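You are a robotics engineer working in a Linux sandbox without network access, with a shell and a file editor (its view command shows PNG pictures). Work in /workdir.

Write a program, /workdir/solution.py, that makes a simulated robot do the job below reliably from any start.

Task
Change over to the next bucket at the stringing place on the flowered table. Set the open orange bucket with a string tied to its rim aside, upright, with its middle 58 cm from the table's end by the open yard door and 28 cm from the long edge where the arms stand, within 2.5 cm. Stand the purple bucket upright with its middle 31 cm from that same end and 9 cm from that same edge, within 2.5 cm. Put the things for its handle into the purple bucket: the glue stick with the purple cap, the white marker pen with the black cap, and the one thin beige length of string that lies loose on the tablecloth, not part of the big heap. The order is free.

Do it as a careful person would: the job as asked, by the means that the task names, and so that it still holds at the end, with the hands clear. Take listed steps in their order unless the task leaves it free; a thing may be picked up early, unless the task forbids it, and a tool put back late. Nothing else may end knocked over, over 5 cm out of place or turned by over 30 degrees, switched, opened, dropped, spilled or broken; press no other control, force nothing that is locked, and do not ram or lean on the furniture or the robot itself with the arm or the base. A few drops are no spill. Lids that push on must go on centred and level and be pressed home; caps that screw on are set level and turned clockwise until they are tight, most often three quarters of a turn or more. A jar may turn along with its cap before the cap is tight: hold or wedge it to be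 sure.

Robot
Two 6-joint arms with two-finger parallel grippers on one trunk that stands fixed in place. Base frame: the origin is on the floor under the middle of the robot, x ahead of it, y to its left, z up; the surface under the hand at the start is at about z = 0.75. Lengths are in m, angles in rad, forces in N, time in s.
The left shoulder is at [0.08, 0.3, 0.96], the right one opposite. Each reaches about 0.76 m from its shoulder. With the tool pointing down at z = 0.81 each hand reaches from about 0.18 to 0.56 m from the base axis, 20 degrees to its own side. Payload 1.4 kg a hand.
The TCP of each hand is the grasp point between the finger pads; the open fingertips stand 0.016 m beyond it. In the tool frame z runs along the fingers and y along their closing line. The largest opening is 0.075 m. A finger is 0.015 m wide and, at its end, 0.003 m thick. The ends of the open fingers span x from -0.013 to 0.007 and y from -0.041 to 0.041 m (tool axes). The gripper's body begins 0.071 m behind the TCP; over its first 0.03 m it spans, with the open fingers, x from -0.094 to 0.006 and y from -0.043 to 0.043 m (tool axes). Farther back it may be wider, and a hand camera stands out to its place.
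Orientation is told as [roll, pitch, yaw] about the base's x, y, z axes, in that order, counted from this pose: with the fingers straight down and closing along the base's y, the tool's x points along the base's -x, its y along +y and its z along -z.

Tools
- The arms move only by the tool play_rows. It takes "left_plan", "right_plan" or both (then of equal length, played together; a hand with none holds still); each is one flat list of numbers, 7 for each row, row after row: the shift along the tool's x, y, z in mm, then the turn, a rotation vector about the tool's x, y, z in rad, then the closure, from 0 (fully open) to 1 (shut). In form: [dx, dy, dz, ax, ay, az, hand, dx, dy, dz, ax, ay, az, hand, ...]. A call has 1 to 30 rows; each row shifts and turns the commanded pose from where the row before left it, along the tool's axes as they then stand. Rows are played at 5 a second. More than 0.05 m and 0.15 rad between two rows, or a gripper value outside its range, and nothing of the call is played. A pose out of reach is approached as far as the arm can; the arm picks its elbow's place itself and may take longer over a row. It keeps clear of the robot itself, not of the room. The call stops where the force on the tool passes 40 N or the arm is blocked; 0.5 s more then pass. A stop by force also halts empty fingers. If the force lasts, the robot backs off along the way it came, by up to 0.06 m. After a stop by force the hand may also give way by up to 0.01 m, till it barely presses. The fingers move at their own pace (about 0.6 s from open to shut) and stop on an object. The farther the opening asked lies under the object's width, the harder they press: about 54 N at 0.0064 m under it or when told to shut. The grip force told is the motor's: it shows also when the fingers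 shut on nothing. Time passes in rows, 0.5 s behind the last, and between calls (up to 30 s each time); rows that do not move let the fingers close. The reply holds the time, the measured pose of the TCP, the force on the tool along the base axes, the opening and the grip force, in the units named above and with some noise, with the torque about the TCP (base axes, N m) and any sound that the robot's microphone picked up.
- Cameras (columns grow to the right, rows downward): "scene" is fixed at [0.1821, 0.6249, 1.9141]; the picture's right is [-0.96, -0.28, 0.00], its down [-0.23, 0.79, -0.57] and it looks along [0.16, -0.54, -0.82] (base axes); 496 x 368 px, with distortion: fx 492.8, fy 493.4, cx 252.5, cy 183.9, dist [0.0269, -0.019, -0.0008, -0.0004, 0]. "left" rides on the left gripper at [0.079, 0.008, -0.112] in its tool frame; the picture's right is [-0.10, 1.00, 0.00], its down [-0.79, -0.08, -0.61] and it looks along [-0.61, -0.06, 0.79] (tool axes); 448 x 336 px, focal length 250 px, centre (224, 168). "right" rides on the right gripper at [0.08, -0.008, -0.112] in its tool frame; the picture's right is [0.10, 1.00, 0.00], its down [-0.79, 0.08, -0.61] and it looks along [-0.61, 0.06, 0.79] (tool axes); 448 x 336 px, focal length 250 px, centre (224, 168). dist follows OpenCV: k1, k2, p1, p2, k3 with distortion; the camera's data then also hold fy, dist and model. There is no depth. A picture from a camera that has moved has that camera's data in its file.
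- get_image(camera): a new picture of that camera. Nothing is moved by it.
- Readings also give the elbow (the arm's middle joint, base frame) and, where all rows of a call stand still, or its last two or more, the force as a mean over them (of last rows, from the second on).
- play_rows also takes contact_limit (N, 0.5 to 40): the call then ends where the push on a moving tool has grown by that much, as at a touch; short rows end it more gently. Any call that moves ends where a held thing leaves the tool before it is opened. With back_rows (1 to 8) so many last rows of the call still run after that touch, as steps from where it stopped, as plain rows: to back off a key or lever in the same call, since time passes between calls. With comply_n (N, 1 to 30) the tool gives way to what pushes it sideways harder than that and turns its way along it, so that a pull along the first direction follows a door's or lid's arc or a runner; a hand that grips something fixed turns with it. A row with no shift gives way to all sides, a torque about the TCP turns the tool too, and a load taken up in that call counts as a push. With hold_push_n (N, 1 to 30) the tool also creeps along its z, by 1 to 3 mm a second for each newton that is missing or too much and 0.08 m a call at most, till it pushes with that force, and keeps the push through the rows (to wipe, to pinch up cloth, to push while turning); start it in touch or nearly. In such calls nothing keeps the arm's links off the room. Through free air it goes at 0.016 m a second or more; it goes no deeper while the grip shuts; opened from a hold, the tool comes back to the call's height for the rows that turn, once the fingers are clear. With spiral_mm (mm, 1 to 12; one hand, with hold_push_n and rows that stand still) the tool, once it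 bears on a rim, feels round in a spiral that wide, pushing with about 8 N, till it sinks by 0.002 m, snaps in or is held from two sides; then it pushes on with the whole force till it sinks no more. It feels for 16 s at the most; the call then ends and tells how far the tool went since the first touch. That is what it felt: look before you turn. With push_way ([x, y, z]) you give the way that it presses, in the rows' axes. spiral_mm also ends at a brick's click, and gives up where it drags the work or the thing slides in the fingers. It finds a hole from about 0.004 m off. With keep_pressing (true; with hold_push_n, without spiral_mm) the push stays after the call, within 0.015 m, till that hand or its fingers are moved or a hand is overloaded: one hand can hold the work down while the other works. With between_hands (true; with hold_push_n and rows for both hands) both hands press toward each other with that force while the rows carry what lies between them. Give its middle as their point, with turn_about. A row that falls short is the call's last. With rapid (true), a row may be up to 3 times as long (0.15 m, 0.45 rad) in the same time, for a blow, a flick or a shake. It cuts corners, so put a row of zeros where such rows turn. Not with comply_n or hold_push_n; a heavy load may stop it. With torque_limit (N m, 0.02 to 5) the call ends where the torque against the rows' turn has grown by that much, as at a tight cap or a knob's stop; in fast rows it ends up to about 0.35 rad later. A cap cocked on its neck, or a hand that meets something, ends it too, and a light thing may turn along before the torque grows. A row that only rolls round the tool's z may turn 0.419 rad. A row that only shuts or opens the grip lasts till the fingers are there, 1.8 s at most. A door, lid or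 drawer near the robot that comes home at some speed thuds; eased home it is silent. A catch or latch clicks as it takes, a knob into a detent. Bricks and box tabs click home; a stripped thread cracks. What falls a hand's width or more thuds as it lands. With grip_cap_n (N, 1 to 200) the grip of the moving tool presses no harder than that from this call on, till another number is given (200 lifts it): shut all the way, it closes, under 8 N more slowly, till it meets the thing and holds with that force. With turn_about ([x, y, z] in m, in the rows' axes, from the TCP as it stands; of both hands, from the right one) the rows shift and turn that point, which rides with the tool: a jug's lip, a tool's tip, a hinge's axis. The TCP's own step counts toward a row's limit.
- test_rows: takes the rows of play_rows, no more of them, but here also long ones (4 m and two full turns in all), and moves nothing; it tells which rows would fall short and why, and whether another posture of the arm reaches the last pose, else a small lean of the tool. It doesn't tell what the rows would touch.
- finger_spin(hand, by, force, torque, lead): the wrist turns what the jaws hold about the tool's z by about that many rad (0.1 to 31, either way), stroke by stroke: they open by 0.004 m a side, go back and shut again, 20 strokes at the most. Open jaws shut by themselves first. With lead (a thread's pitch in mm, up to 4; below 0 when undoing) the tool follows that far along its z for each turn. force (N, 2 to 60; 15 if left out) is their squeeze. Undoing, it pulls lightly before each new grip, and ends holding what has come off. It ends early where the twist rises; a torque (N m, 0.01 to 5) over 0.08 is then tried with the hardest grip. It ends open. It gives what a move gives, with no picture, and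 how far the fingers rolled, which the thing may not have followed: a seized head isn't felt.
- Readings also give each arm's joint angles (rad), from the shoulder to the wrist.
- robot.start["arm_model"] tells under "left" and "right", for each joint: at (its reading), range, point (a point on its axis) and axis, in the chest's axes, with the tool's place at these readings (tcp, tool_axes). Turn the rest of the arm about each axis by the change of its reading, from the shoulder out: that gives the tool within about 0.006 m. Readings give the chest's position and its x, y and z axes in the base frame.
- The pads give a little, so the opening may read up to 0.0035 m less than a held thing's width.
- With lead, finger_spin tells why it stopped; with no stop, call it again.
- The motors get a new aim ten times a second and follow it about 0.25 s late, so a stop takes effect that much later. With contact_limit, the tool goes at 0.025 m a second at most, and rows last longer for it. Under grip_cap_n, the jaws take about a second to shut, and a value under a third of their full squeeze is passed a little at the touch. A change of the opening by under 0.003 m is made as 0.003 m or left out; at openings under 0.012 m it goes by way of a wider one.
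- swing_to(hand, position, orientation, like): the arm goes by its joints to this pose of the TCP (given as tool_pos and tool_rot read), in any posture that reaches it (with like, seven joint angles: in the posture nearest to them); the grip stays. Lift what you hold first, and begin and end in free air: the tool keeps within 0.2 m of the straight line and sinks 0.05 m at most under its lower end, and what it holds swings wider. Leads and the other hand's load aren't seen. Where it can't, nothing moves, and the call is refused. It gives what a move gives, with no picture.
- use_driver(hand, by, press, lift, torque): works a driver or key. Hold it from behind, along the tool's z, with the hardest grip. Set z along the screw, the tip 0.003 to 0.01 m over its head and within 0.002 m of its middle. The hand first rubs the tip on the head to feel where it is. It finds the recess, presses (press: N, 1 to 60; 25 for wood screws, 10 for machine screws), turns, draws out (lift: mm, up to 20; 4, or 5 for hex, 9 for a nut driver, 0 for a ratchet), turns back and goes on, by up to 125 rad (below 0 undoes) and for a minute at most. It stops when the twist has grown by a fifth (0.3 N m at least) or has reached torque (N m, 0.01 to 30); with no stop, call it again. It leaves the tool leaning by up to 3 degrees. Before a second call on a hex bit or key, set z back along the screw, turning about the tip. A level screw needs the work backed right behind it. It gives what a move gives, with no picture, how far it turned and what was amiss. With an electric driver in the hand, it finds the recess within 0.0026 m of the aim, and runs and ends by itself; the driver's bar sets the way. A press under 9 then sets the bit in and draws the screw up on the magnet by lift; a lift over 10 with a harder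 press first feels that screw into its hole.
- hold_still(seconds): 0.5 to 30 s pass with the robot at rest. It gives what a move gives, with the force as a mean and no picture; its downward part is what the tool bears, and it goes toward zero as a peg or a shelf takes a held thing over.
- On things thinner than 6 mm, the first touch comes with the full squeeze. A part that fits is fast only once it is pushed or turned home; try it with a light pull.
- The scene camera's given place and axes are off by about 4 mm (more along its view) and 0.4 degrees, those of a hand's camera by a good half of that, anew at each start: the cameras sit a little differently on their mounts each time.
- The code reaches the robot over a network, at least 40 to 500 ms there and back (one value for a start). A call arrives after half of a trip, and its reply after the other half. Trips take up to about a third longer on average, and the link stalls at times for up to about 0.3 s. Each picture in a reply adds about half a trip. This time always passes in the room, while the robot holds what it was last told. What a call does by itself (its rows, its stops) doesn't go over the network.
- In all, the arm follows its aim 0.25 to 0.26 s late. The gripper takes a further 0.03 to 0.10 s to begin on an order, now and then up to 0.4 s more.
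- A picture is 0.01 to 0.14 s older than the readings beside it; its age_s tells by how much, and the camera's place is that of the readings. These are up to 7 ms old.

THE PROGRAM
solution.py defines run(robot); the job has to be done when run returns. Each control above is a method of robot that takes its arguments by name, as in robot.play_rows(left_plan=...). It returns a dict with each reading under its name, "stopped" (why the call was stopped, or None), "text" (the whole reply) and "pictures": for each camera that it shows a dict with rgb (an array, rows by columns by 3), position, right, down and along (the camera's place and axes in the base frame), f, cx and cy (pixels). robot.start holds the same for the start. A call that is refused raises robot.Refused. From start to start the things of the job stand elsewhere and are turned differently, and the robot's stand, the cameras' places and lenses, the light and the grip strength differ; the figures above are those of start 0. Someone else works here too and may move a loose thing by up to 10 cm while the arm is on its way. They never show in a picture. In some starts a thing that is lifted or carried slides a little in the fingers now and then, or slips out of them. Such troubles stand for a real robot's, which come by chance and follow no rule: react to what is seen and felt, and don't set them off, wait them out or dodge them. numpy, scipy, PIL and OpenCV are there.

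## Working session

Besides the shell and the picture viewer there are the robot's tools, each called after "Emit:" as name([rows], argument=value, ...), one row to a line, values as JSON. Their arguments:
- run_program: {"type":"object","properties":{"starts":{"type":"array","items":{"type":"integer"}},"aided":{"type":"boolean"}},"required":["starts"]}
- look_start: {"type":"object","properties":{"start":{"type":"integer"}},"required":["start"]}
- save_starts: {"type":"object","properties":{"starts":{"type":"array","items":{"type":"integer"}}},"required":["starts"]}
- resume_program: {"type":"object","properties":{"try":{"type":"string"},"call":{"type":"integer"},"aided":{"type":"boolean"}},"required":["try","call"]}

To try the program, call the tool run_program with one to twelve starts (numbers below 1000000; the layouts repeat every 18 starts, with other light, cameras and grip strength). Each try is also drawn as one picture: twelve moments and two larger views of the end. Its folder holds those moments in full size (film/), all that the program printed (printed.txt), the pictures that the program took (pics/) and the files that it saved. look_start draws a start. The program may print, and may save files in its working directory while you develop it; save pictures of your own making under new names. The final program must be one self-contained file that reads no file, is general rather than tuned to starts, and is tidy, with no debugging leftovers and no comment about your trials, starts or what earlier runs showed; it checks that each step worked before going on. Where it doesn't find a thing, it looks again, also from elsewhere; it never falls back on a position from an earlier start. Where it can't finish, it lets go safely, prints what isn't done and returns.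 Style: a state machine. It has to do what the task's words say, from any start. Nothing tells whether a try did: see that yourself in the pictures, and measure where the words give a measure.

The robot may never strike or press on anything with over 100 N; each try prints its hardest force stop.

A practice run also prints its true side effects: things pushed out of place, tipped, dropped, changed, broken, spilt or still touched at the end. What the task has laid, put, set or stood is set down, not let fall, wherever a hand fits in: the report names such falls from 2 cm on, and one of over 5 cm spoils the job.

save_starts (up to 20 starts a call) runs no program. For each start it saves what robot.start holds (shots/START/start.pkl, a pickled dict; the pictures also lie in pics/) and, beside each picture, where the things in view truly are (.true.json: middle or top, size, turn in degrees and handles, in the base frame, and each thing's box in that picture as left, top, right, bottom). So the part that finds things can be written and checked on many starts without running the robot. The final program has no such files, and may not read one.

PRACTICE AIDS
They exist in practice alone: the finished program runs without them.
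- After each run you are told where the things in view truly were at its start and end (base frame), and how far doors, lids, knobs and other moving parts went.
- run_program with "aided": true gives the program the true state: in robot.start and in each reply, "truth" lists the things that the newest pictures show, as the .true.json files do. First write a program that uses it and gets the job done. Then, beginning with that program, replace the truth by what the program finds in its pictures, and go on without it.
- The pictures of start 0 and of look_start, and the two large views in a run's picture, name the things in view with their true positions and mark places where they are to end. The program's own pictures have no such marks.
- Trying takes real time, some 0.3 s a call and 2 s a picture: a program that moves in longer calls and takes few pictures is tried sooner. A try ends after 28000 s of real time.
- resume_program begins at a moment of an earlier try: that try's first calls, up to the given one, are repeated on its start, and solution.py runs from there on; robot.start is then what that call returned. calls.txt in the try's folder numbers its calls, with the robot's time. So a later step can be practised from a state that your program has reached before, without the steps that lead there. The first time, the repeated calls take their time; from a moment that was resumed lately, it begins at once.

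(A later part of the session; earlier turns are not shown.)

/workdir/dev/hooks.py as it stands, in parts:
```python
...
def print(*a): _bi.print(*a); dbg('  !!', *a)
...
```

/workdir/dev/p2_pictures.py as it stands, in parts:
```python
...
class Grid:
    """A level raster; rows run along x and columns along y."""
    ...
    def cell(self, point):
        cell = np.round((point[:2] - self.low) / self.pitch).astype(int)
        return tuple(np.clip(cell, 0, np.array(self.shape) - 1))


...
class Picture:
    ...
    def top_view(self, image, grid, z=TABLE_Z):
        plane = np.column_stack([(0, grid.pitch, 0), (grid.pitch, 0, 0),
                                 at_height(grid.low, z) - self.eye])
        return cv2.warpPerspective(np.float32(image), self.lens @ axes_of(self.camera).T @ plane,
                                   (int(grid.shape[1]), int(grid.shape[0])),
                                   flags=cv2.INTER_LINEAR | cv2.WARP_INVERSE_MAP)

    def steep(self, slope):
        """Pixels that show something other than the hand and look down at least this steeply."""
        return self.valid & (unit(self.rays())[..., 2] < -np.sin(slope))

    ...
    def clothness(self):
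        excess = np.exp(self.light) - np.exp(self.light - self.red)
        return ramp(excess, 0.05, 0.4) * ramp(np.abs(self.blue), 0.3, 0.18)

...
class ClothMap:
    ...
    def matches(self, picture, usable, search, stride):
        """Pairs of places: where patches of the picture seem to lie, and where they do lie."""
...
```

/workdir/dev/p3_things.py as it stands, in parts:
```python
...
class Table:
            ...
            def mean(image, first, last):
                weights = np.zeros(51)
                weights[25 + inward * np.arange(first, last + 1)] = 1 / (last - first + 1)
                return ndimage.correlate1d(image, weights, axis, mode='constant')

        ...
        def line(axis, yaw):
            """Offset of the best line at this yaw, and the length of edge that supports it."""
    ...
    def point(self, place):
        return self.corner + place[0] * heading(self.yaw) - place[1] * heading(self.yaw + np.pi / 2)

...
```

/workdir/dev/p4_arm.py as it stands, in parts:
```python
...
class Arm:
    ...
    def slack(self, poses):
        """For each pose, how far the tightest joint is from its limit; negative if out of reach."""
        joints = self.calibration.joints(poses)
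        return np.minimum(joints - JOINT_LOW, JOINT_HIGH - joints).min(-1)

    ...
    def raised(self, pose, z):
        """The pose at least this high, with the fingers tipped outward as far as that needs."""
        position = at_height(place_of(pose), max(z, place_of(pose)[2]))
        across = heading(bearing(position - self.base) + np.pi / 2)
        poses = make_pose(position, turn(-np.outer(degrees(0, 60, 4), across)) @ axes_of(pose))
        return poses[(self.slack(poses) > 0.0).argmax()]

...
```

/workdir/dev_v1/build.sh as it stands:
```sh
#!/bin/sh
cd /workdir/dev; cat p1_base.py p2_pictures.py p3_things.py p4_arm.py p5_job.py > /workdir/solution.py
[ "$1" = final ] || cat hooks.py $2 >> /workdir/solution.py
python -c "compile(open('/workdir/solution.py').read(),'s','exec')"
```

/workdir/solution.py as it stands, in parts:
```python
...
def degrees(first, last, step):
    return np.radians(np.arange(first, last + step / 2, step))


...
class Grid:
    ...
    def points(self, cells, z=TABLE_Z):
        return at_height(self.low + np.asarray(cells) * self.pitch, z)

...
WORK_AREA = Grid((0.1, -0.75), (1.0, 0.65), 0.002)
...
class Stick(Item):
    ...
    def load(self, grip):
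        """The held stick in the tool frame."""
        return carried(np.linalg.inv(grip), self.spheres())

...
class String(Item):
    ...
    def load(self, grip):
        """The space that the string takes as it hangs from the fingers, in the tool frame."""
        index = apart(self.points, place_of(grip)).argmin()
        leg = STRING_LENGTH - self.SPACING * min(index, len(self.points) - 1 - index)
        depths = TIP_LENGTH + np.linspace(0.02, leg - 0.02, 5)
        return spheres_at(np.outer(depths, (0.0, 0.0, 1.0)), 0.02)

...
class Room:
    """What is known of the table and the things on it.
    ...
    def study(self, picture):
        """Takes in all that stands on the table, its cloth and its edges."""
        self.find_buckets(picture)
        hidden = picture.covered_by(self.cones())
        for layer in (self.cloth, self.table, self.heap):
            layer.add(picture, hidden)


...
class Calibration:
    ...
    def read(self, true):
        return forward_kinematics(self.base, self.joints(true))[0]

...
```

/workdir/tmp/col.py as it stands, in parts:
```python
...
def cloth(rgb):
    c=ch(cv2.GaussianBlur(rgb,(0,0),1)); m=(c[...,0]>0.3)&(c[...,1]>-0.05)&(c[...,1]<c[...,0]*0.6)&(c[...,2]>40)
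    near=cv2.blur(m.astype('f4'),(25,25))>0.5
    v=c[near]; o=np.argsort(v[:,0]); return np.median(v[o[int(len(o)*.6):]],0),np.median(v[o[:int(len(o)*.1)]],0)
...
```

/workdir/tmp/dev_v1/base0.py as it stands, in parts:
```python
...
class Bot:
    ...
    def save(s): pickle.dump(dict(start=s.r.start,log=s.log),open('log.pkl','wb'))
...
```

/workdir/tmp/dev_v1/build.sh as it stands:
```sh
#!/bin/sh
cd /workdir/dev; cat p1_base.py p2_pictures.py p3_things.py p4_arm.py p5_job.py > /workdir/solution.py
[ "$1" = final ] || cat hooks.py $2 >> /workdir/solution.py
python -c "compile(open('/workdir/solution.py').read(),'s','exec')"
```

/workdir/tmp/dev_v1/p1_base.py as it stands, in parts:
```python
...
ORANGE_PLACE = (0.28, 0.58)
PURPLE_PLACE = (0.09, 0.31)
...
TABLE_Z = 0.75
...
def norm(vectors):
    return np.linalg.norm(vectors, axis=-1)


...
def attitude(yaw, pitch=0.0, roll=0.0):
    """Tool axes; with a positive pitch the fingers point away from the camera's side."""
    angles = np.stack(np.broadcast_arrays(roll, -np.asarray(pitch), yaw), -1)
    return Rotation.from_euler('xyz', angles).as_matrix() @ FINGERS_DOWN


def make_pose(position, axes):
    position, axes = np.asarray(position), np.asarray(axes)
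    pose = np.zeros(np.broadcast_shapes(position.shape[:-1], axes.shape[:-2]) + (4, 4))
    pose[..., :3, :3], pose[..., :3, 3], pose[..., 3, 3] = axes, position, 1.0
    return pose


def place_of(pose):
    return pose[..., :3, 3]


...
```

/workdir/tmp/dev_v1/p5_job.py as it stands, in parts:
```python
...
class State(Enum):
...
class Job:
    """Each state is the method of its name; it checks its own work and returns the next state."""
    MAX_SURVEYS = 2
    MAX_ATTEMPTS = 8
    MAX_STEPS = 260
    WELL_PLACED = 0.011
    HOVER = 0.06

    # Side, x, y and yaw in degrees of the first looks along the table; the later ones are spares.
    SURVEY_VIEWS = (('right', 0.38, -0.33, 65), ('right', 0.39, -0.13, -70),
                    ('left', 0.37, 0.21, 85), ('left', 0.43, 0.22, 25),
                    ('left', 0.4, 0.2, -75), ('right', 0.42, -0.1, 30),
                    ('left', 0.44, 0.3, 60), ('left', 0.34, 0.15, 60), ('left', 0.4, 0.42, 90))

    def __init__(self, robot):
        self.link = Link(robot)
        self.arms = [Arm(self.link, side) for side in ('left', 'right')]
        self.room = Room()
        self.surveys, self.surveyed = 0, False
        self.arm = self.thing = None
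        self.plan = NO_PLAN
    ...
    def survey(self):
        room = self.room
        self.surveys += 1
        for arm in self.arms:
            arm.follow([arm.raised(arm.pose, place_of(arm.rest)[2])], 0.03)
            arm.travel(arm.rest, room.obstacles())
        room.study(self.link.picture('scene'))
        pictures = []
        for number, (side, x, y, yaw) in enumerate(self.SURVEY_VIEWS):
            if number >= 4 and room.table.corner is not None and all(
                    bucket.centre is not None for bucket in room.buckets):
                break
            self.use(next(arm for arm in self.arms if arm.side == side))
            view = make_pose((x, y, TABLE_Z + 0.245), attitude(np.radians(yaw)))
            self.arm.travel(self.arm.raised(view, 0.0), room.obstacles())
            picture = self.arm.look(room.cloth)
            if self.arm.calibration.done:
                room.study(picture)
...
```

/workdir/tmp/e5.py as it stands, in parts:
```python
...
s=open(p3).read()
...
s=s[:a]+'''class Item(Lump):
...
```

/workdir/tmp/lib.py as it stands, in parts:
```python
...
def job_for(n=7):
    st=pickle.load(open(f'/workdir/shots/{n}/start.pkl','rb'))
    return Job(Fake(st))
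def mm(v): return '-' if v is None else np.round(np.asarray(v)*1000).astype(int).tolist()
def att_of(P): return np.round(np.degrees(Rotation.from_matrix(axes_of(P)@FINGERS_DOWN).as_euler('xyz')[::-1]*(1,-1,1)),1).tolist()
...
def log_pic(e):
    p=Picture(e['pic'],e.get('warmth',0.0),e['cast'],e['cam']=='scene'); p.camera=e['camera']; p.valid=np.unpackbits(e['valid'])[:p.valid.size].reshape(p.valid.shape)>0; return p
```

```bash
cd /workdir; grep -n "^class \|^def " dev/p2_pictures.py dev/p3_things.py | cut -c1-90; sed -n '/^class Table/,/^class [A-Z]/p' dev/p2_pictures.py dev/p3_things.py; sed -n '/    def study/,/^    def [a-z]/p' dev/p3_things.py
```

```text
dev/p2_pictures.py:3:class Grid:
dev/p2_pictures.py:28:def smooth(image, sigma):
dev/p2_pictures.py:32:def peak_of(scores):
dev/p2_pictures.py:42:def colours_of(rgb):
dev/p2_pictures.py:49:def warmth_of(rgb):
dev/p2_pictures.py:56:class Picture:
dev/p2_pictures.py:213:class ClothMap:
dev/p2_pictures.py:279:class Mount:
dev/p3_things.py:3:def grid_graph(costs):
dev/p3_things.py:20:def traced(previous, last):
dev/p3_things.py:28:def resampled(points, spacing):
dev/p3_things.py:34:def fall_cost(falls):
dev/p3_things.py:38:class Table:
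dev/p3_things.py:98:class Heap(Lump):
dev/p3_things.py:128:class Bucket(Cone):
dev/p3_things.py:160:class Item(Lump):
dev/p3_things.py:170:class Stick(Item):
dev/p3_things.py:304:class Glue(Stick):
dev/p3_things.py:320:class Marker(Stick):
dev/p3_things.py:337:class String(Item):
dev/p3_things.py:427:class Room:
class Table:
    """The corner between the arms' long edge and the end by the yard door, on their left."""

    def __init__(self):
        self.edges = np.zeros((2,) + WORK_AREA.shape, np.float32)
        self.corner = None
        self.yaw = 0.0

    def add(self, picture, hidden):
        """Collects edges. Only a camera over the table tells: others also see the cloth hang."""
        seen = np.float32(picture.top_view(picture.steep(0.4) & ~hidden, WORK_AREA) > 0.99)
        cloth = picture.top_view(picture.clothness(), WORK_AREA)
        for axis, inward in enumerate((1, -1)):
            def mean(image, first, last):
                weights = np.zeros(51)
                weights[25 + inward * np.arange(first, last + 1)] = 1 / (last - first + 1)
                return ndimage.correlate1d(image, weights, axis, mode='constant')

            step = np.maximum(mean(cloth, 1, 3) - mean(cloth, -3, -1), 0.0)
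            over = inward * (picture.eye - WORK_AREA.all_points())[..., axis] > 0.015
            self.edges[axis] += (step * ramp(mean(cloth, -25, -3), 0.2, 0.04)
                                 * (mean(seen, -20, 4) > 0.99) * over)
        self.fit()

    def fit(self):
        marks = [(WORK_AREA.points(np.argwhere(edge > 0.1)), edge[edge > 0.1])
                 for edge in self.edges]

        def line(axis, yaw):
            """Offset of the best line at this yaw, and the length of edge that supports it."""
            points, weights = marks[axis]
            offsets = points @ heading(yaw + axis * np.pi / 2)
            votes, bins = np.histogram(offsets, 1200, (-1.2, 1.2), weights=weights)
            votes = ndimage.gaussian_filter1d(votes, 1.0)
            near = np.abs(offsets - bins[votes.argmax()] - 0.001) < 0.007
            offset = (offsets * weights)[near].sum() / max(weights[near].sum(), 1e-9)
            return offset, votes.max() * WORK_AREA.pitch

        yaw = max(degrees(-8, 8, 0.2), key=lambda yaw: line(0, yaw)[1] + line(1, yaw)[1])
        (long_edge, long_support), (end, end_support) = line(0, yaw), line(1, yaw)
        if long_support > 0.08 and end_support > 0.05:
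            self.yaw = yaw
            self.corner = long_edge * heading(yaw) + end * heading(yaw + np.pi / 2) + TABLE_Z * UP

    def point(self, place):
        return self.corner + place[0] * heading(self.yaw) - place[1] * heading(self.yaw + np.pi / 2)

    def places(self, points):
        offsets = points - self.corner
        return np.stack([offsets @ heading(self.yaw), -offsets @ heading(self.yaw + np.pi / 2)], -1)

    def inset(self, points):
        """How far the points lie inside the two edges."""
        return self.places(points).min(-1)

    def bears(self, points):
        """Whether the points lie on the part of the table that the arms can reach."""
        return (self.inset(points) > 0.002) & (points[..., 0] < REACH)


class Heap(Lump):
    def study(self, picture):
        """Takes in all that stands on the table, its cloth and its edges."""
        self.find_buckets(picture)
        hidden = picture.covered_by(self.cones())
        for layer in (self.cloth, self.table, self.heap):
            layer.add(picture, hidden)
```

```bash
cd /workdir && ls runs/048_start735/pics | grep png | head -9 | tr '\n' ' '; python - <<'P'
from PIL import Image, ImageDraw
import glob
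fs=sorted(glob.glob('/workdir/runs/048_start735/pics/*.png'))[3:9]
W,H=448,336
im=Image.new('RGB',(3*W,2*H))
for i,n in enumerate(fs):
    p=Image.open(n).convert('RGB').resize((W,H)); ImageDraw.Draw(p).text((4,4),n.split('/')[-1],fill='yellow'); im.paste(p,((i%3)*W,(i//3)*H))
im.save('/workdir/tmp/m735.png')
P
```

```text
000_left.png 000_right.png 000_scene.png 006_scene.png 010_right.png 014_right.png 018_left.png 021_left.png 027_scene.png 
```

View /workdir/tmp/m735.png

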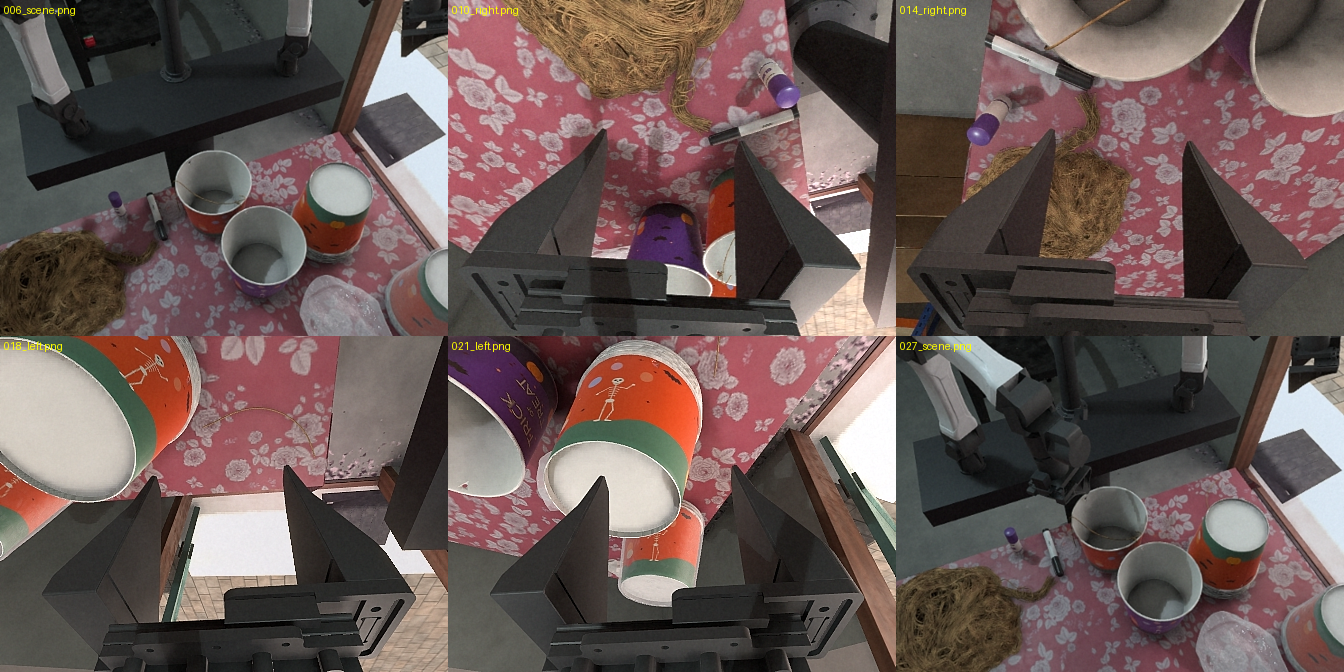

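```bash
cd /workdir && cat > dev/exp8.py <<'P'
def _choose(self): return State.DONE if self.surveyed else State.SURVEY
Job.choose = _choose
P
sh dev/build.sh dev exp8.py; cat tmp/lib.py; sed -n 56,278p dev/p2_pictures.py | grep -vE '^\s*$' | sed -n '/def clothness/,/^    def [a-z_]*(self/p;/^class ClothMap/,$p' | cut -c1-120
```

```text
import sys,time,pickle,glob,json; sys.path.insert(0,'tmp')
for f in('p1_base','p2_pictures','p3_things','p4_arm','p5_job'):
    try: exec(open(f'/workdir/dev/{f}.py').read())
    except FileNotFoundError: pass
C0=(0,0,4.8)
def rp(st,h): return make_pose(st[h+'_tool_pos'],Rotation.from_euler('xyz',st[h+'_tool_rot']).as_matrix()@FINGERS_DOWN)
def old_log(d):
    L=pickle.load(open('runs/'+d+'/log.pkl','rb')); cm=ClothMap()
    for e in L['log'][::-1]:
        if e['cam']=='scene': cm.add(Picture(e['pic'],C0),np.zeros(e['pic']['rgb'].shape[:2],bool)); break
    M={h:Mount(np.linalg.inv(rp(L['start'],h))@Picture(L['start']['pictures'][h],C0).camera) for h in('left','right')}
    err={h:np.zeros(6) for h in M}
    for e in L['log']:
        h=e['cam']; p=Picture(e['pic'],C0)
        if h!='scene':
            read=p.camera@np.linalg.inv(M[h].given); gap=e['state'][h+'_finger_gap']
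            if gap>0.07: M[h].learn(p,gap)
            M[h].mask_hand(p,gap)
            T=cm.locate(p,nudged(read,err[h]),np.repeat((0.004,0.015) if err[h].any() else (0.012,0.06),3),M[h].pose)
            if T is not None: err[h]=difference(read,T)
            p.camera=nudged(read,err[h])@M[h].pose
        yield e,p
class Fake:
    class Refused(Exception): pass
    def __init__(s,start): s.start=start
def job_for(n=7):
    st=pickle.load(open(f'/workdir/shots/{n}/start.pkl','rb'))
    return Job(Fake(st))
def mm(v): return '-' if v is None else np.round(np.asarray(v)*1000).astype(int).tolist()
def att_of(P): return np.round(np.degrees(Rotation.from_matrix(axes_of(P)@FINGERS_DOWN).as_euler('xyz')[::-1]*(1,-1,1)),1).tolist()
def job_from(d,line=None):
    import re
    L=pickle.load(open(d+'/log.pkl','rb')); j=Job(Fake(L['start'])); r=j.room
    r.table.corner=L['corner']; r.table.yaw=L['yaw']; r.heap.balls=L['heap']
    r.stacks=[Cone(c,BUCKET_RIM+0.005,BUCKET_FOOT,STACK_HEIGHT) for c in L['stacks']]
    for n,v in re.findall(r'([OPSGM])\[([-0-9,]+)\]',line or ''):
        t=dict(zip('OPSMG',r.buckets+r.items))[n]; t.centre=np.array(eval(v))/1000
        if n=='S': t.points=t.centre+np.outer(np.linspace(-.1,.1,21),[1,0,0])
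        if n=='G': t.axis=UP
        if n=='M': t.axis=np.array([1.,0,0])
    return j,r,L
def log_pic(e):
    p=Picture(e['pic'],e.get('warmth',0.0),e['cast'],e['cam']=='scene'); p.camera=e['camera']; p.valid=np.unpackbits(e['valid'])[:p.valid.size].reshape(p.valid.shape)>0; return p
    def clothness(self):
        excess = np.exp(self.light) - np.exp(self.light - self.red)
        return ramp(excess, 0.05, 0.4) * ramp(np.abs(self.blue), 0.3, 0.18)
    def whiteness(self):
class ClothMap:
    """The tablecloth's pattern from above, as the scene camera has seen it."""
    PATCH = 12
    def __init__(self):
        self.pattern = np.zeros(WORK_AREA.shape, np.float32)
        self.known = np.zeros(WORK_AREA.shape, bool)
    def add(self, picture, hidden):
        fresh = ~self.known
        self.pattern[fresh] = picture.top_view(picture.red, WORK_AREA)[fresh]
        self.known |= picture.top_view(picture.steep(0.4) & ~hidden, WORK_AREA) > 0.99
    def matches(self, picture, usable, search, stride):
        """Pairs of places: where patches of the picture seem to lie, and where they do lie."""
        half, wide = self.PATCH, self.PATCH + search
        view = picture.top_view(smooth(picture.red, 1.0), WORK_AREA)
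        size = (2 * half + 1,) * 2
        usable = (self.known & (cv2.blur(picture.top_view(usable, WORK_AREA), size) > 0.99)
                  & (cv2.blur(picture.top_view(picture.ground, WORK_AREA), size) > 0.3))
        seeming, true = [], []
        for i, j in np.argwhere(usable[wide:-wide:stride, wide:-wide:stride]) * stride + wide:
            patch = view[i - half:i + half + 1, j - half:j + half + 1]
            scores = cv2.matchTemplate(self.pattern[i - wide:i + wide + 1, j - wide:j + wide + 1],
                                       patch, cv2.TM_CCOEFF_NORMED)
            peak = peak_of(scores)
            if peak is not None and scores.max() > 0.75 and patch.std() > 0.03:
                seeming.append((i, j))
                true.append(peak + (i - search, j - search))
        return [WORK_AREA.points(np.reshape(cells, (-1, 2))) for cells in (seeming, true)]
    def locate(self, picture, tool, doubt, mount):
        """The nudge from a guess at the tool's pose to its true pose, and the doubt left; or None.
        A doubt is the covariance of a nudge.
        """
        def misses(nudge):
            camera = nudged(tool, nudge) @ mount
            rays = sights @ axes_of(camera).T
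            spots = place_of(camera) + rays * (TABLE_Z - place_of(camera)[2]) / rays[:, 2:]
            return (spots - true)[:, :2]
        def residuals(nudge, scale):
            miss = misses(nudge)
            weight = 1 / np.hypot(1.0, norm(miss) / scale) / (0.0003 * np.sqrt(len(miss) + 30))
            return np.r_[(miss * weight[:, None]).ravel(), firmness @ nudge]
        nudge, firmness = np.zeros(6), np.linalg.inv(np.linalg.cholesky(doubt))
        picture.camera = tool @ mount
        usable = picture.steep(0.45)
        for search, stride, scales in ((24, 10, (0.03, 0.008, 0.003)), (6, 8, (0.003, 0.0015))):
            picture.camera = nudged(tool, nudge) @ mount
            seeming, true = self.matches(picture, usable, search, stride)
            if len(true) < 10:
                return None
            sights = (seeming - picture.eye) @ axes_of(picture.camera)
            for scale in scales:
                fit = least_squares(residuals, nudge, args=(scale,), x_scale='jac')
                nudge = fit.x
        agreeing = true[norm(misses(nudge)) < 0.0025, :2]
        if len(agreeing) < max(12, 0.5 * len(true)) or norm(agreeing.std(0)) < 0.03:
            return None
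        return nudge, np.linalg.inv(fit.jac.T @ fit.jac)
```

Emit:
run_program(starts=[735], aided=true)

```text
start 735: the program ran to its end; ended at 45 s after 16 calls; force stops 0; side effects: none; picture: runs/049_start735/film.png
truly, at the start (base frame, m): paper bucket with a string middle [0.365, -0.04, 0.826], turned -66.0 degrees; work table top [0.55, -0.24, 0.75], turned -90.0 degrees; paper bucket middle [0.54, 0.0, 0.825], turned -90.0 degrees; glue stick middle [0.282, -0.258, 0.798], turned 45.0 degrees; marker pen middle [0.32, -0.18, 0.759], turned 0.0 degrees; stray string middle [0.337, 0.271, 0.751]; bundle string middle [0.405, -0.324, 0.781]; bundle string middle [0.401, -0.323, 0.78]; bundle string middle [0.398, -0.326, 0.78]; bundle string middle [0.409, -0.316, 0.779]; bundle string middle [0.411, -0.318, 0.779]; bundle string middle [0.409, -0.321, 0.779]; bundle string middle [0.401, -0.327, 0.779]; bundle string middle [0.393, -0.327, 0.779]; bundle string middle [0.404, -0.322, 0.779]; bundle string middle [0.397, -0.333, 0.78]
truly, at the end (base frame, m): paper bucket with a string middle [0.365, -0.04, 0.826], turned -66.0 degrees; work table top [0.55, -0.24, 0.75], turned -90.0 degrees; paper bucket middle [0.54, 0.0, 0.825], turned -90.0 degrees; glue stick middle [0.282, -0.258, 0.798], turned 45.0 degrees; marker pen middle [0.32, -0.18, 0.759], turned 0.0 degrees; stray string middle [0.337, 0.271, 0.751]; paper bucket middle [0.505, 0.188, 0.865], turned -90.0 degrees; paper bucket middle [0.505, 0.188, 0.857], turned -150.0 degrees; paper bucket middle [0.506, 0.188, 0.849], turned -75.0 degrees; paper bucket middle [0.505, 0.188, 0.84], turned 15.0 degrees; paper bucket middle [0.506, 0.188, 0.832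], turned -120.0 degrees; paper bucket middle [0.506, 0.189, 0.824], turned -45.0 degrees; string offcut middle [0.312, -0.453, 0.782]; long loose string middle [0.402, -0.464, 0.803]; string heap middle [0.404, -0.462, 0.773]; string offcut middle [0.326, -0.363, 0.766]
```

```bash
cd /workdir && cp tmp/final_v3.py solution.py && cut -c1-220 runs/049_start735/dbg.txt; cat > tmp/corner.py <<'P'
exec(open('tmp/lib.py').read())
def truth_of(L):
    T={t['name']:t for t in L['start']['truth'] if t['name'].startswith('paper bucket') and t.get('tilt')!=180}
    return np.array(T['paper bucket']['centre']), np.array(T['paper bucket with a string']['centre'])
def survey(L, detail=False):
    r=Room(); out=[]
    for e in L['log']:
        if e['tag']!='SURVEY': break
        p=log_pic(e); before=r.table.edges.copy(); r.study(p)
        if detail:
            new=r.table.edges-before; s=[]
            for ax in (0,1):
                pts=WORK_AREA.points(np.argwhere(new[ax]>0.1)); w=new[ax][new[ax]>0.1]
                v,b=np.histogram(pts[:,ax],600,(-.6,.6),weights=w); v=ndimage.gaussian_filter1d(v,1.)
                pk=[i for i in np.argsort(-v)[:40] if 0<i<599 and v[i]>=v[i-1] and v[i]>=v[i+1] and v[i]>2][:3]
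                s.append([(int(round(1000*b[i]+1)),round(v[i]*WORK_AREA.pitch,3)) for i in pk])
            print(e['cam'],mm(p.eye),s,mm(r.table.corner),round(np.degrees(r.table.yaw),1),'O',mm(r.orange.centre),'P',mm(r.purple.centre))
    return r
if __name__=='__main__':
    for d in sys.argv[1:]:
        L=pickle.load(open(f'runs/{d}/log.pkl','rb')); P,O=truth_of(L); print(d,'true corner',mm(P+(-0.29,0.39,0)),'P',mm(P),'O',mm(O)); survey(L,True)
P
python tmp/corner.py 049_start735
```

```text
SURVEY  t 0.0
  pic 0 scene O[365,-40,826]t0 P[540,0,825]t0 G[282,-258,798]t0 M[320,-180,759]t0 S[337,271,751]tNone
   sees po|  pic 1 right O[365,-40,826]t0 P[540,0,825]t0 G[282,-258,798]t0 M[320,-180,759]t0 S[337,271,751]tNone
   at [377, -333, 995] [61.8, 2.4, -1.9] err [-1, -3, 0] [0.9, -2.6, -2.8] ('new', [-1, -3, 0], 3.9)
   sees |  pic 2 right O[365,-40,826]t0 P[540,0,825]t0 G[282,-258,798]t0 M[320,-180,759]t0 S[337,271,751]tNone
   at [391, -133, 998] [-69.9, -0.5, 4.0] err [3, -2, 3] [1.4, -1.9, -2.9] ('new', [1, -2, 1], 0.4)
   sees op|  pic 3 left O[365,-40,826]t0 P[540,0,825]t0 G[282,-258,798]t0 M[320,-180,759]t0 S[337,271,751]tNone
   at [382, 209, 990] [86.9, 0.5, -2.2] err [13, 0, -6] [0.4, -1.8, 2.3] ('new', [13, 0, -6], 3.0)
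   sees |  pic 4 left O[365,-40,826]t0 P[540,0,825]t0 G[282,-258,798]t0 M[320,-180,759]t0 S[337,271,751]tNone
   at [424, 228, 1001] [25.3, 6.1, -7.2] err [9, 6, -2] [-2.3, -2.4, 2.0] ('new', [-2, 7, 4], 2.6)
   sees p|   corner [248, 374, 750] 0.0 stacks [[507, 180, 750]] heap 42
    O[364,-40,750] P[536,1,750] S[326,250,750] M[321,-181,759] G[282,-258,798] cpu 12.5
cu (5, 0.9)
049_start735 true corner [250, 390, 825] P [540, 0, 825] O [365, -40, 826]
scene [824, -192, 1626] [[(251, np.float32(0.168)), (519, np.float32(0.017)), (229, np.float32(0.006))], []] - 0.0 O [365, -43, 750] P [540, -2, 750]
right [342, -406, 1099] [[(249, np.float32(0.052)), (281, np.float32(0.025)), (153, np.float32(0.009))], [(25, np.float32(0.022)), (-201, np.float32(0.017)), (-219, np.float32(0.011))]] - 0.0 O [365, -43, 750] P [540, -2, 750]
right [351, -66, 1105] [[(249, np.float32(0.137)), (279, np.float32(0.027))], []] - 0.0 O [364, -40, 750] P [537, 0, 750]
left [363, 129, 1101] [[(249, np.float32(0.081)), (151, np.float32(0.004))], [(403, np.float32(0.034)), (423, np.float32(0.026))]] - 0.0 O [364, -40, 750] P [537, 0, 750]
left [331, 211, 1102] [[], [(375, np.float32(0.068)), (423, np.float32(0.039)), (253, np.float32(0.025))]] [248, 374, 750] 0.0 O [364, -40, 750] P [536, 1, 750]
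```

```bash
cd /workdir && cat > tmp/topv.py <<'P'
exec(open('tmp/corner.py').read().split("if __name__")[0])
d=sys.argv[1]; L=pickle.load(open(f'runs/{d}/log.pkl','rb')); P,O=truth_of(L); c=P+(-0.29,0.39,0)
G=Grid(c[:2]+(-0.04,-0.2),c[:2]+(0.42,0.08),0.001); rows=[]
for k in map(int,sys.argv[2:]):
    p=log_pic(L['log'][k]); rgb=np.stack([p.top_view(np.float32(L['log'][k]['pic']['rgb'][...,i]),G) for i in range(3)],-1)
    cl=np.repeat(255*p.top_view(p.clothness(),G)[...,None],3,-1)
    for im in (rgb,cl): im[::6,200]=(0,255,0); im[40,::6]=(0,255,0)
    rows.append(np.concatenate([rgb.transpose(1,0,2)[::-1],cl.transpose(1,0,2)[::-1]],0))
cv2.imwrite('tmp/topv.png',np.uint8(np.clip(np.concatenate(rows,1),0,255))[...,::-1])
P
python tmp/topv.py 049_start735 0 3 4; sed -n '/^class Picture/,/def whiteness/p' dev/p2_pictures.py | grep -vE '^\s*$'
```

```text
class Picture:
    """An undistorted picture with its camera's pose, and its colours freed from their cast.
    red is about 0.6 on the cloth's ground and near 0 on white, grey and black things. blue is 0 on
    the cloth, positive on purple, negative on beige and orange. light is 0 on the cloth's ground.
    """
    def __init__(self, data, warmth, cast, is_overview=False):
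        self.is_overview = is_overview
        rgb = np.ascontiguousarray(data['rgb'], np.uint8)
        self.lens = np.array([[data['f'], 0.0, data['cx']],
                              [0.0, data.get('fy', data['f']), data['cy']], [0.0, 0.0, 1.0]])
        self.camera = make_pose(data['position'],
                                np.column_stack([data['right'], data['down'], data['along']]))
        self.valid = np.ones(rgb.shape[:2], bool)
        if data.get('dist') is not None:
            maps = cv2.initUndistortRectifyMap(self.lens, np.array(data['dist'], float), None,
                                               self.lens, rgb.shape[1::-1], cv2.CV_32FC1)
            rgb = cv2.remap(rgb, *maps, cv2.INTER_CUBIC, borderMode=cv2.BORDER_REPLICATE)
            self.valid = cv2.remap(np.float32(self.valid), *maps, cv2.INTER_LINEAR) > 0.99
        red, blue, light = colours_of(rgb)
        red, blue = red - warmth, blue + warmth
        self.ground = (red > 0.32) & (red < 1.0) & (np.abs(blue) < 0.22) & (light > 3.5)
        self.cast = cast
        if self.ground.mean() > 0.03:
            self.cast = (np.percentile(red[self.ground], 65) - 0.6, np.median(blue[self.ground]),
                         np.median(light[self.ground]))
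        self.red, self.blue, self.light = (
            np.float32(value - part) for value, part in zip((red, blue, light), self.cast))
    @property
    def eye(self):
        return place_of(self.camera)
    def project(self, points):
        seen = (points - self.eye) @ axes_of(self.camera) @ self.lens.T
        return seen[..., :2] / np.maximum(seen[..., 2:], 1e-3)
    def rays(self, pixels=None):
        if pixels is None:
            pixels = np.moveaxis(np.indices(self.valid.shape)[::-1], 0, -1)
        return at_height(pixels, 1.0) @ (axes_of(self.camera) @ np.linalg.inv(self.lens)).T
    def hit(self, rays, z):
        """Where the rays meet a level plane."""
        return self.eye + rays * ((z - self.eye[2]) / np.minimum(rays[..., 2:], -1e-3))
    def sample(self, image, points):
        """The image's values where these points show; 0 outside the picture."""
        pixels = np.moveaxis(self.project(points)[..., ::-1], -1, 0)
        return ndimage.map_coordinates(np.float32(image), pixels, order=1)
    def top_view(self, image, grid, z=TABLE_Z):
        plane = np.column_stack([(0, grid.pitch, 0), (grid.pitch, 0, 0),
                                 at_height(grid.low, z) - self.eye])
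        return cv2.warpPerspective(np.float32(image), self.lens @ axes_of(self.camera).T @ plane,
                                   (int(grid.shape[1]), int(grid.shape[0])),
                                   flags=cv2.INTER_LINEAR | cv2.WARP_INVERSE_MAP)
    def steep(self, slope):
        """Pixels that show something other than the hand and look down at least this steeply."""
        return self.valid & (unit(self.rays())[..., 2] < -np.sin(slope))
    def covered_by(self, cones):
        """Pixels that show one of these cones."""
        rays = self.rays()[::2, ::2]
        covered = np.zeros(rays.shape[:2], np.uint8)
        for cone in cones:
            for z in TABLE_Z + np.linspace(0.0, cone.height + 0.004, 16):
                covered |= apart(self.hit(rays, z), cone.centre) < cone.radius_at(z) + 0.006
        return cv2.resize(covered, self.valid.shape[::-1]) > 0
    def outline(self, points):
        """Mask of the points' convex outline, and its area with what lies outside the picture."""
        hull = cv2.convexHull(np.int32(np.clip(self.project(points), -2000, 2000) * 16))
        mask = cv2.fillConvexPoly(np.zeros(self.valid.shape, np.uint8), hull, 1, shift=4)
        return mask, cv2.contourArea(hull) / 256
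    def clothness(self):
        excess = np.exp(self.light) - np.exp(self.light - self.red)
        return ramp(excess, 0.05, 0.4) * ramp(np.abs(self.blue), 0.3, 0.18)
    def whiteness(self):
```

View /workdir/tmp/topv.png

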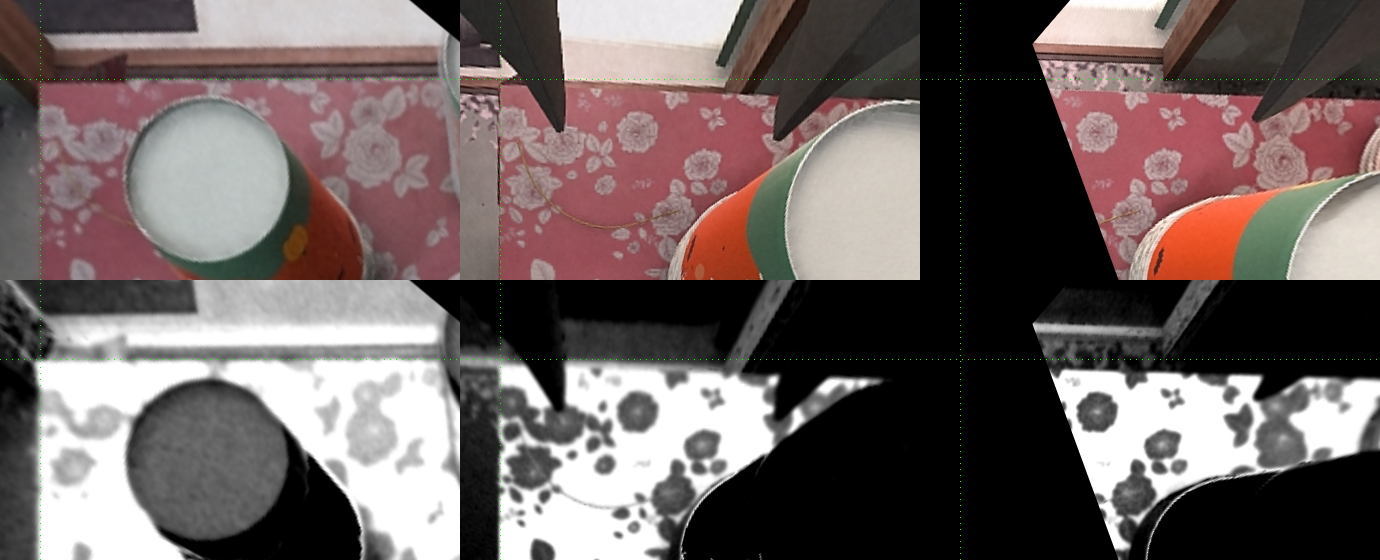

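```bash
cd /workdir && cat > tmp/cstat.py <<'P'
exec(open('tmp/corner.py').read().split("if __name__")[0])
from multiprocessing import Pool
def one(d):
    try:
        L=pickle.load(open(d+'/log.pkl','rb')); P,O=truth_of(L)
        if 'camera' not in L['log'][0]: return None
        r=survey(L)
    except Exception as e: return None
    if r.table.corner is None: return d,None
    off=((r.purple.centre-P)+(r.orange.centre-O))/2
    eo=r.table.point(ORANGE_PLACE)-(P+(-.01,-.19,0)); ep=r.table.point(PURPLE_PLACE)-(P+(-.2,.08,0))
    return d[5:],mm(L['log'][0]['camera'][:2,3]),mm(off[:2]),mm((eo-off)[:2]),mm((ep-off)[:2]),round(float(np.degrees(r.table.yaw)),1)
if __name__=='__main__':
    ds=[f[:-8] for f in sorted(glob.glob('runs/0[234]*/log.pkl'))]
    with Pool(4) as p: R=[x for x in p.map(one,ds) if x]
    print(len(R),'no corner',[x[0] for x in R if x[1] is None]); R=[x for x in R if x[1] is not None]
    E=np.array([x[3]+x[4] for x in R]); print('mean',E.mean(0).round(1),'std',E.std(0).round(1))
    for x in sorted(R,key=lambda x:-np.abs(x[3]+x[4]).max())[:10]: print(x)
P
nproc; time python tmp/cstat.py
```

```text
2
57 no corner []
mean [-1.4  1.3 -0.7  1.7] std [2.4 4.8 2.3 4.7]
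('049_start735', [824, -192], [-3, 0], [1, -17], [1, -17], 0.0)
('022_start63', [1011, 212], [-8, -1], [-2, 14], [-3, 13], 0.2)
('032_start582', [1395, 245], [-22, -3], [-6, 7], [-1, 10], -1.0)
('021_start49', [1011, 309], [-8, -9], [-5, 7], [-2, 9], -0.6)
('022_start60', [1009, 496], [1, -16], [-2, 9], [-2, 9], 0.0)
('021_start51', [1222, 196], [-1, -2], [-3, 8], [-3, 8], 0.0)
('032_start552', [-1083, -927], [11, 13], [1, 8], [0, 7], 0.2)
('034_start564', [1118, 330], [-10, -12], [-5, 8], [-7, 6], 0.4)
('032_start572', [799, -365], [-12, 7], [0, 7], [-1, 6], 0.2)
('032_start559', [944, 337], [-10, -2], [-6, 0], [-6, 0], 0.0)
real	7m40.238s
user	13m0.314s
sys	0m19.063s
```

```bash
cd /workdir && cat > tmp/mt.py <<'P'
exec(open('tmp/corner.py').read().split("if __name__")[0])
rows=[]
for d in sys.argv[1:]:
    L=pickle.load(open(f'runs/{d}/log.pkl','rb')); P,O=truth_of(L); c=P+(-0.29,0.39,0)
    r=Room(); ims=[]
    for k,e in enumerate(L['log'][:5]):
        p=log_pic(e)
        if k>=3:
            s,t=r.cloth.matches(p,p.steep(0.45),12,8)
            im=np.ascontiguousarray(np.uint8(np.stack([p.top_view(np.float32(e['pic']['rgb'][...,i]),WORK_AREA) for i in range(3)],-1)))
            for a,b in zip(s,t):
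                A=WORK_AREA.cell(a)[::-1]; good=norm(a-b)<0.0025
                cv2.circle(im,tuple(map(int,A)),2,(0,255,0) if good else (255,255,0),-1); cv2.line(im,tuple(map(int,A)),tuple(map(int,WORK_AREA.cell(b)[::-1])),(255,255,0))
            ims.append(im)
        r.study(p)
        if k==0: ims.append(np.uint8(np.clip(r.cloth.pattern*300,0,255))[...,None]*np.where(r.cloth.known[...,None],(1,1,1),(0,0,1)).astype(np.uint8))
    i,j=WORK_AREA.cell(c); out=[]
    for im in ims:
        im=im.copy(); im[::4,j]=(0,255,255); out.append(cv2.resize(im[max(i-15,0):i+235,j-210:j+20],None,fx=1.6,fy=1.6))
    rows.append(np.concatenate(out,1))
cv2.imwrite('tmp/mt.png',np.concatenate(rows,0)[...,::-1])
P
python tmp/mt.py 049_start735 022_start63; grep -n "WORK_AREA =" dev/*.py; python tmp/corner.py 022_start63 | sed 's/np.float32//g'
```

```text
dev/p2_pictures.py:25:WORK_AREA = Grid((0.1, -0.75), (1.0, 0.65), 0.002)
022_start63 true corner [250, 390, 825] P [540, 0, 825] O [365, -40, 826]
scene [1011, 212, 1426] [[(241, (0.257)), (543, (0.022)), (515, (0.017))], []] - 0.0 O [360, -42, 750] P [539, 0, 750]
right [343, -411, 1117] [[(241, (0.06)), (257, (0.024)), (143, (0.008))], [(31, (0.009)), (-201, (0.009)), (-219, (0.008))]] - 0.0 O [360, -42, 750] P [539, 0, 750]
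right [355, -57, 1111] [[(241, (0.125))], []] - 0.0 O [359, -42, 750] P [535, -1, 750]
left [348, 132, 1116] [[(239, (0.072)), (153, (0.004))], [(403, (0.175)), (419, (0.015)), (437, (0.014))]] [238, 402, 750] 0.2 O [359, -42, 750] P [535, -1, 750]
left [344, 197, 1106] [[], [(441, (0.094)), (393, (0.059))]] [238, 402, 750] 0.2 O [359, -42, 750] P [530, -1, 750]
```

View /workdir/tmp/mt.png

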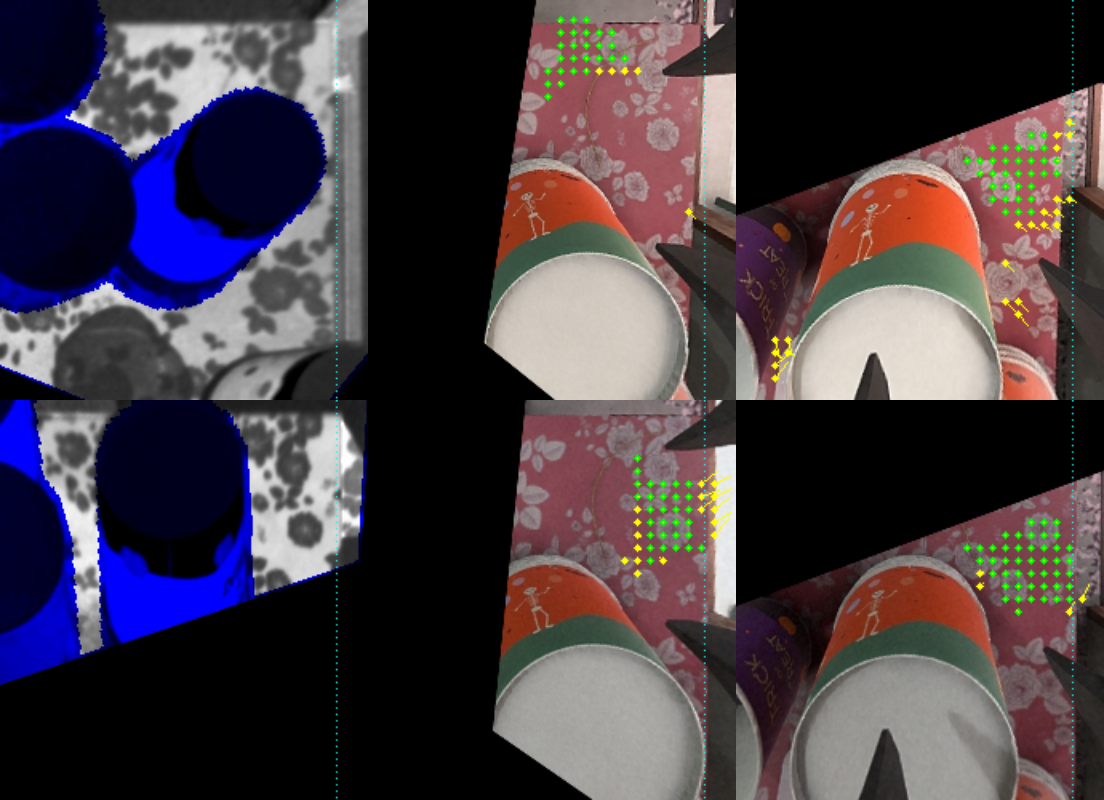

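```bash
cd /workdir && python tmp/topv.py 022_start63 0 3 4
```

```text
(no output)
```

View /workdir/tmp/topv.png

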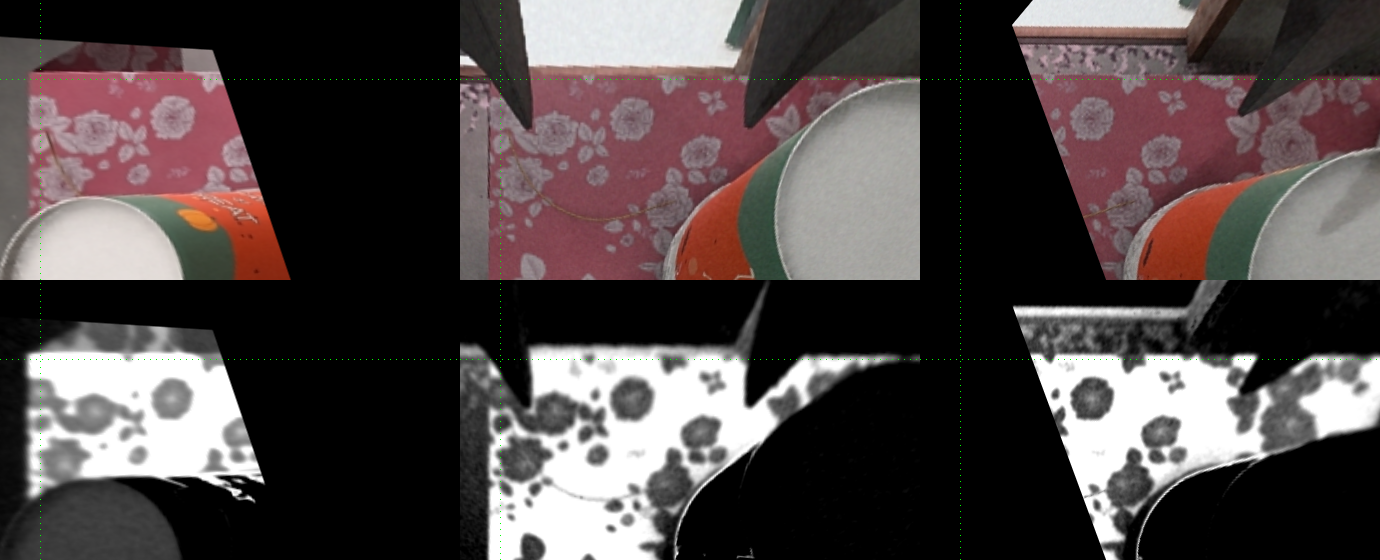

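```bash
cd /workdir && python - <<'P'
exec(open('tmp/lib.py').read())
j=job_for(7); a=j.arms[0]
for x,y,yaw in ((0.27,0.27,0),(0.29,0.27,0),(0.3,0.28,10),(0.31,0.27,0),(0.33,0.27,0)):
    v=make_pose((x,y,TABLE_Z+0.245),attitude(np.radians(yaw))); r=a.raised(v,0.0)
    print(x,y,yaw,a.slack(v).round(2),att_of(r),mm(place_of(r@a.mount.given)))
P
cp dev/p5_job.py tmp/p5_v3.py && python - <<'P'
f='/workdir/dev/p5_job.py'; s=open(f).read()
a="""                    ('left', 0.37, 0.21, 85), ('left', 0.43, 0.22, 25),
                    ('left', 0.4, 0.2, -75), ('right', 0.42, -0.1, 30),
"""
b="""                    ('left', 0.29, 0.27, 0), ('left', 0.37, 0.21, 85), ('left', 0.43, 0.22, 25),
                    ('left', 0.4, 0.2, -75), ('right', 0.42, -0.1, 30),
"""
assert s.count(a)==1; s=s.replace(a,b)
assert s.count('number >= 4')==1; s=s.replace('number >= 4','number >= 5')
open(f,'w').write(s)
P
sh dev/build.sh dev exp8.py
```

```text
0.27 0.27 0 0.1 [0.0, -0.0, 0.0] [191, 278, 1107]
0.29 0.27 0 0.11 [0.0, -0.0, 0.0] [211, 278, 1107]
0.3 0.28 10 0.11 [10.0, -0.0, 0.0] [221, 274, 1107]
0.31 0.27 0 0.1 [0.0, -0.0, 0.0] [231, 278, 1107]
0.33 0.27 0 0.09 [0.0, -0.0, 0.0] [251, 278, 1107]
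```

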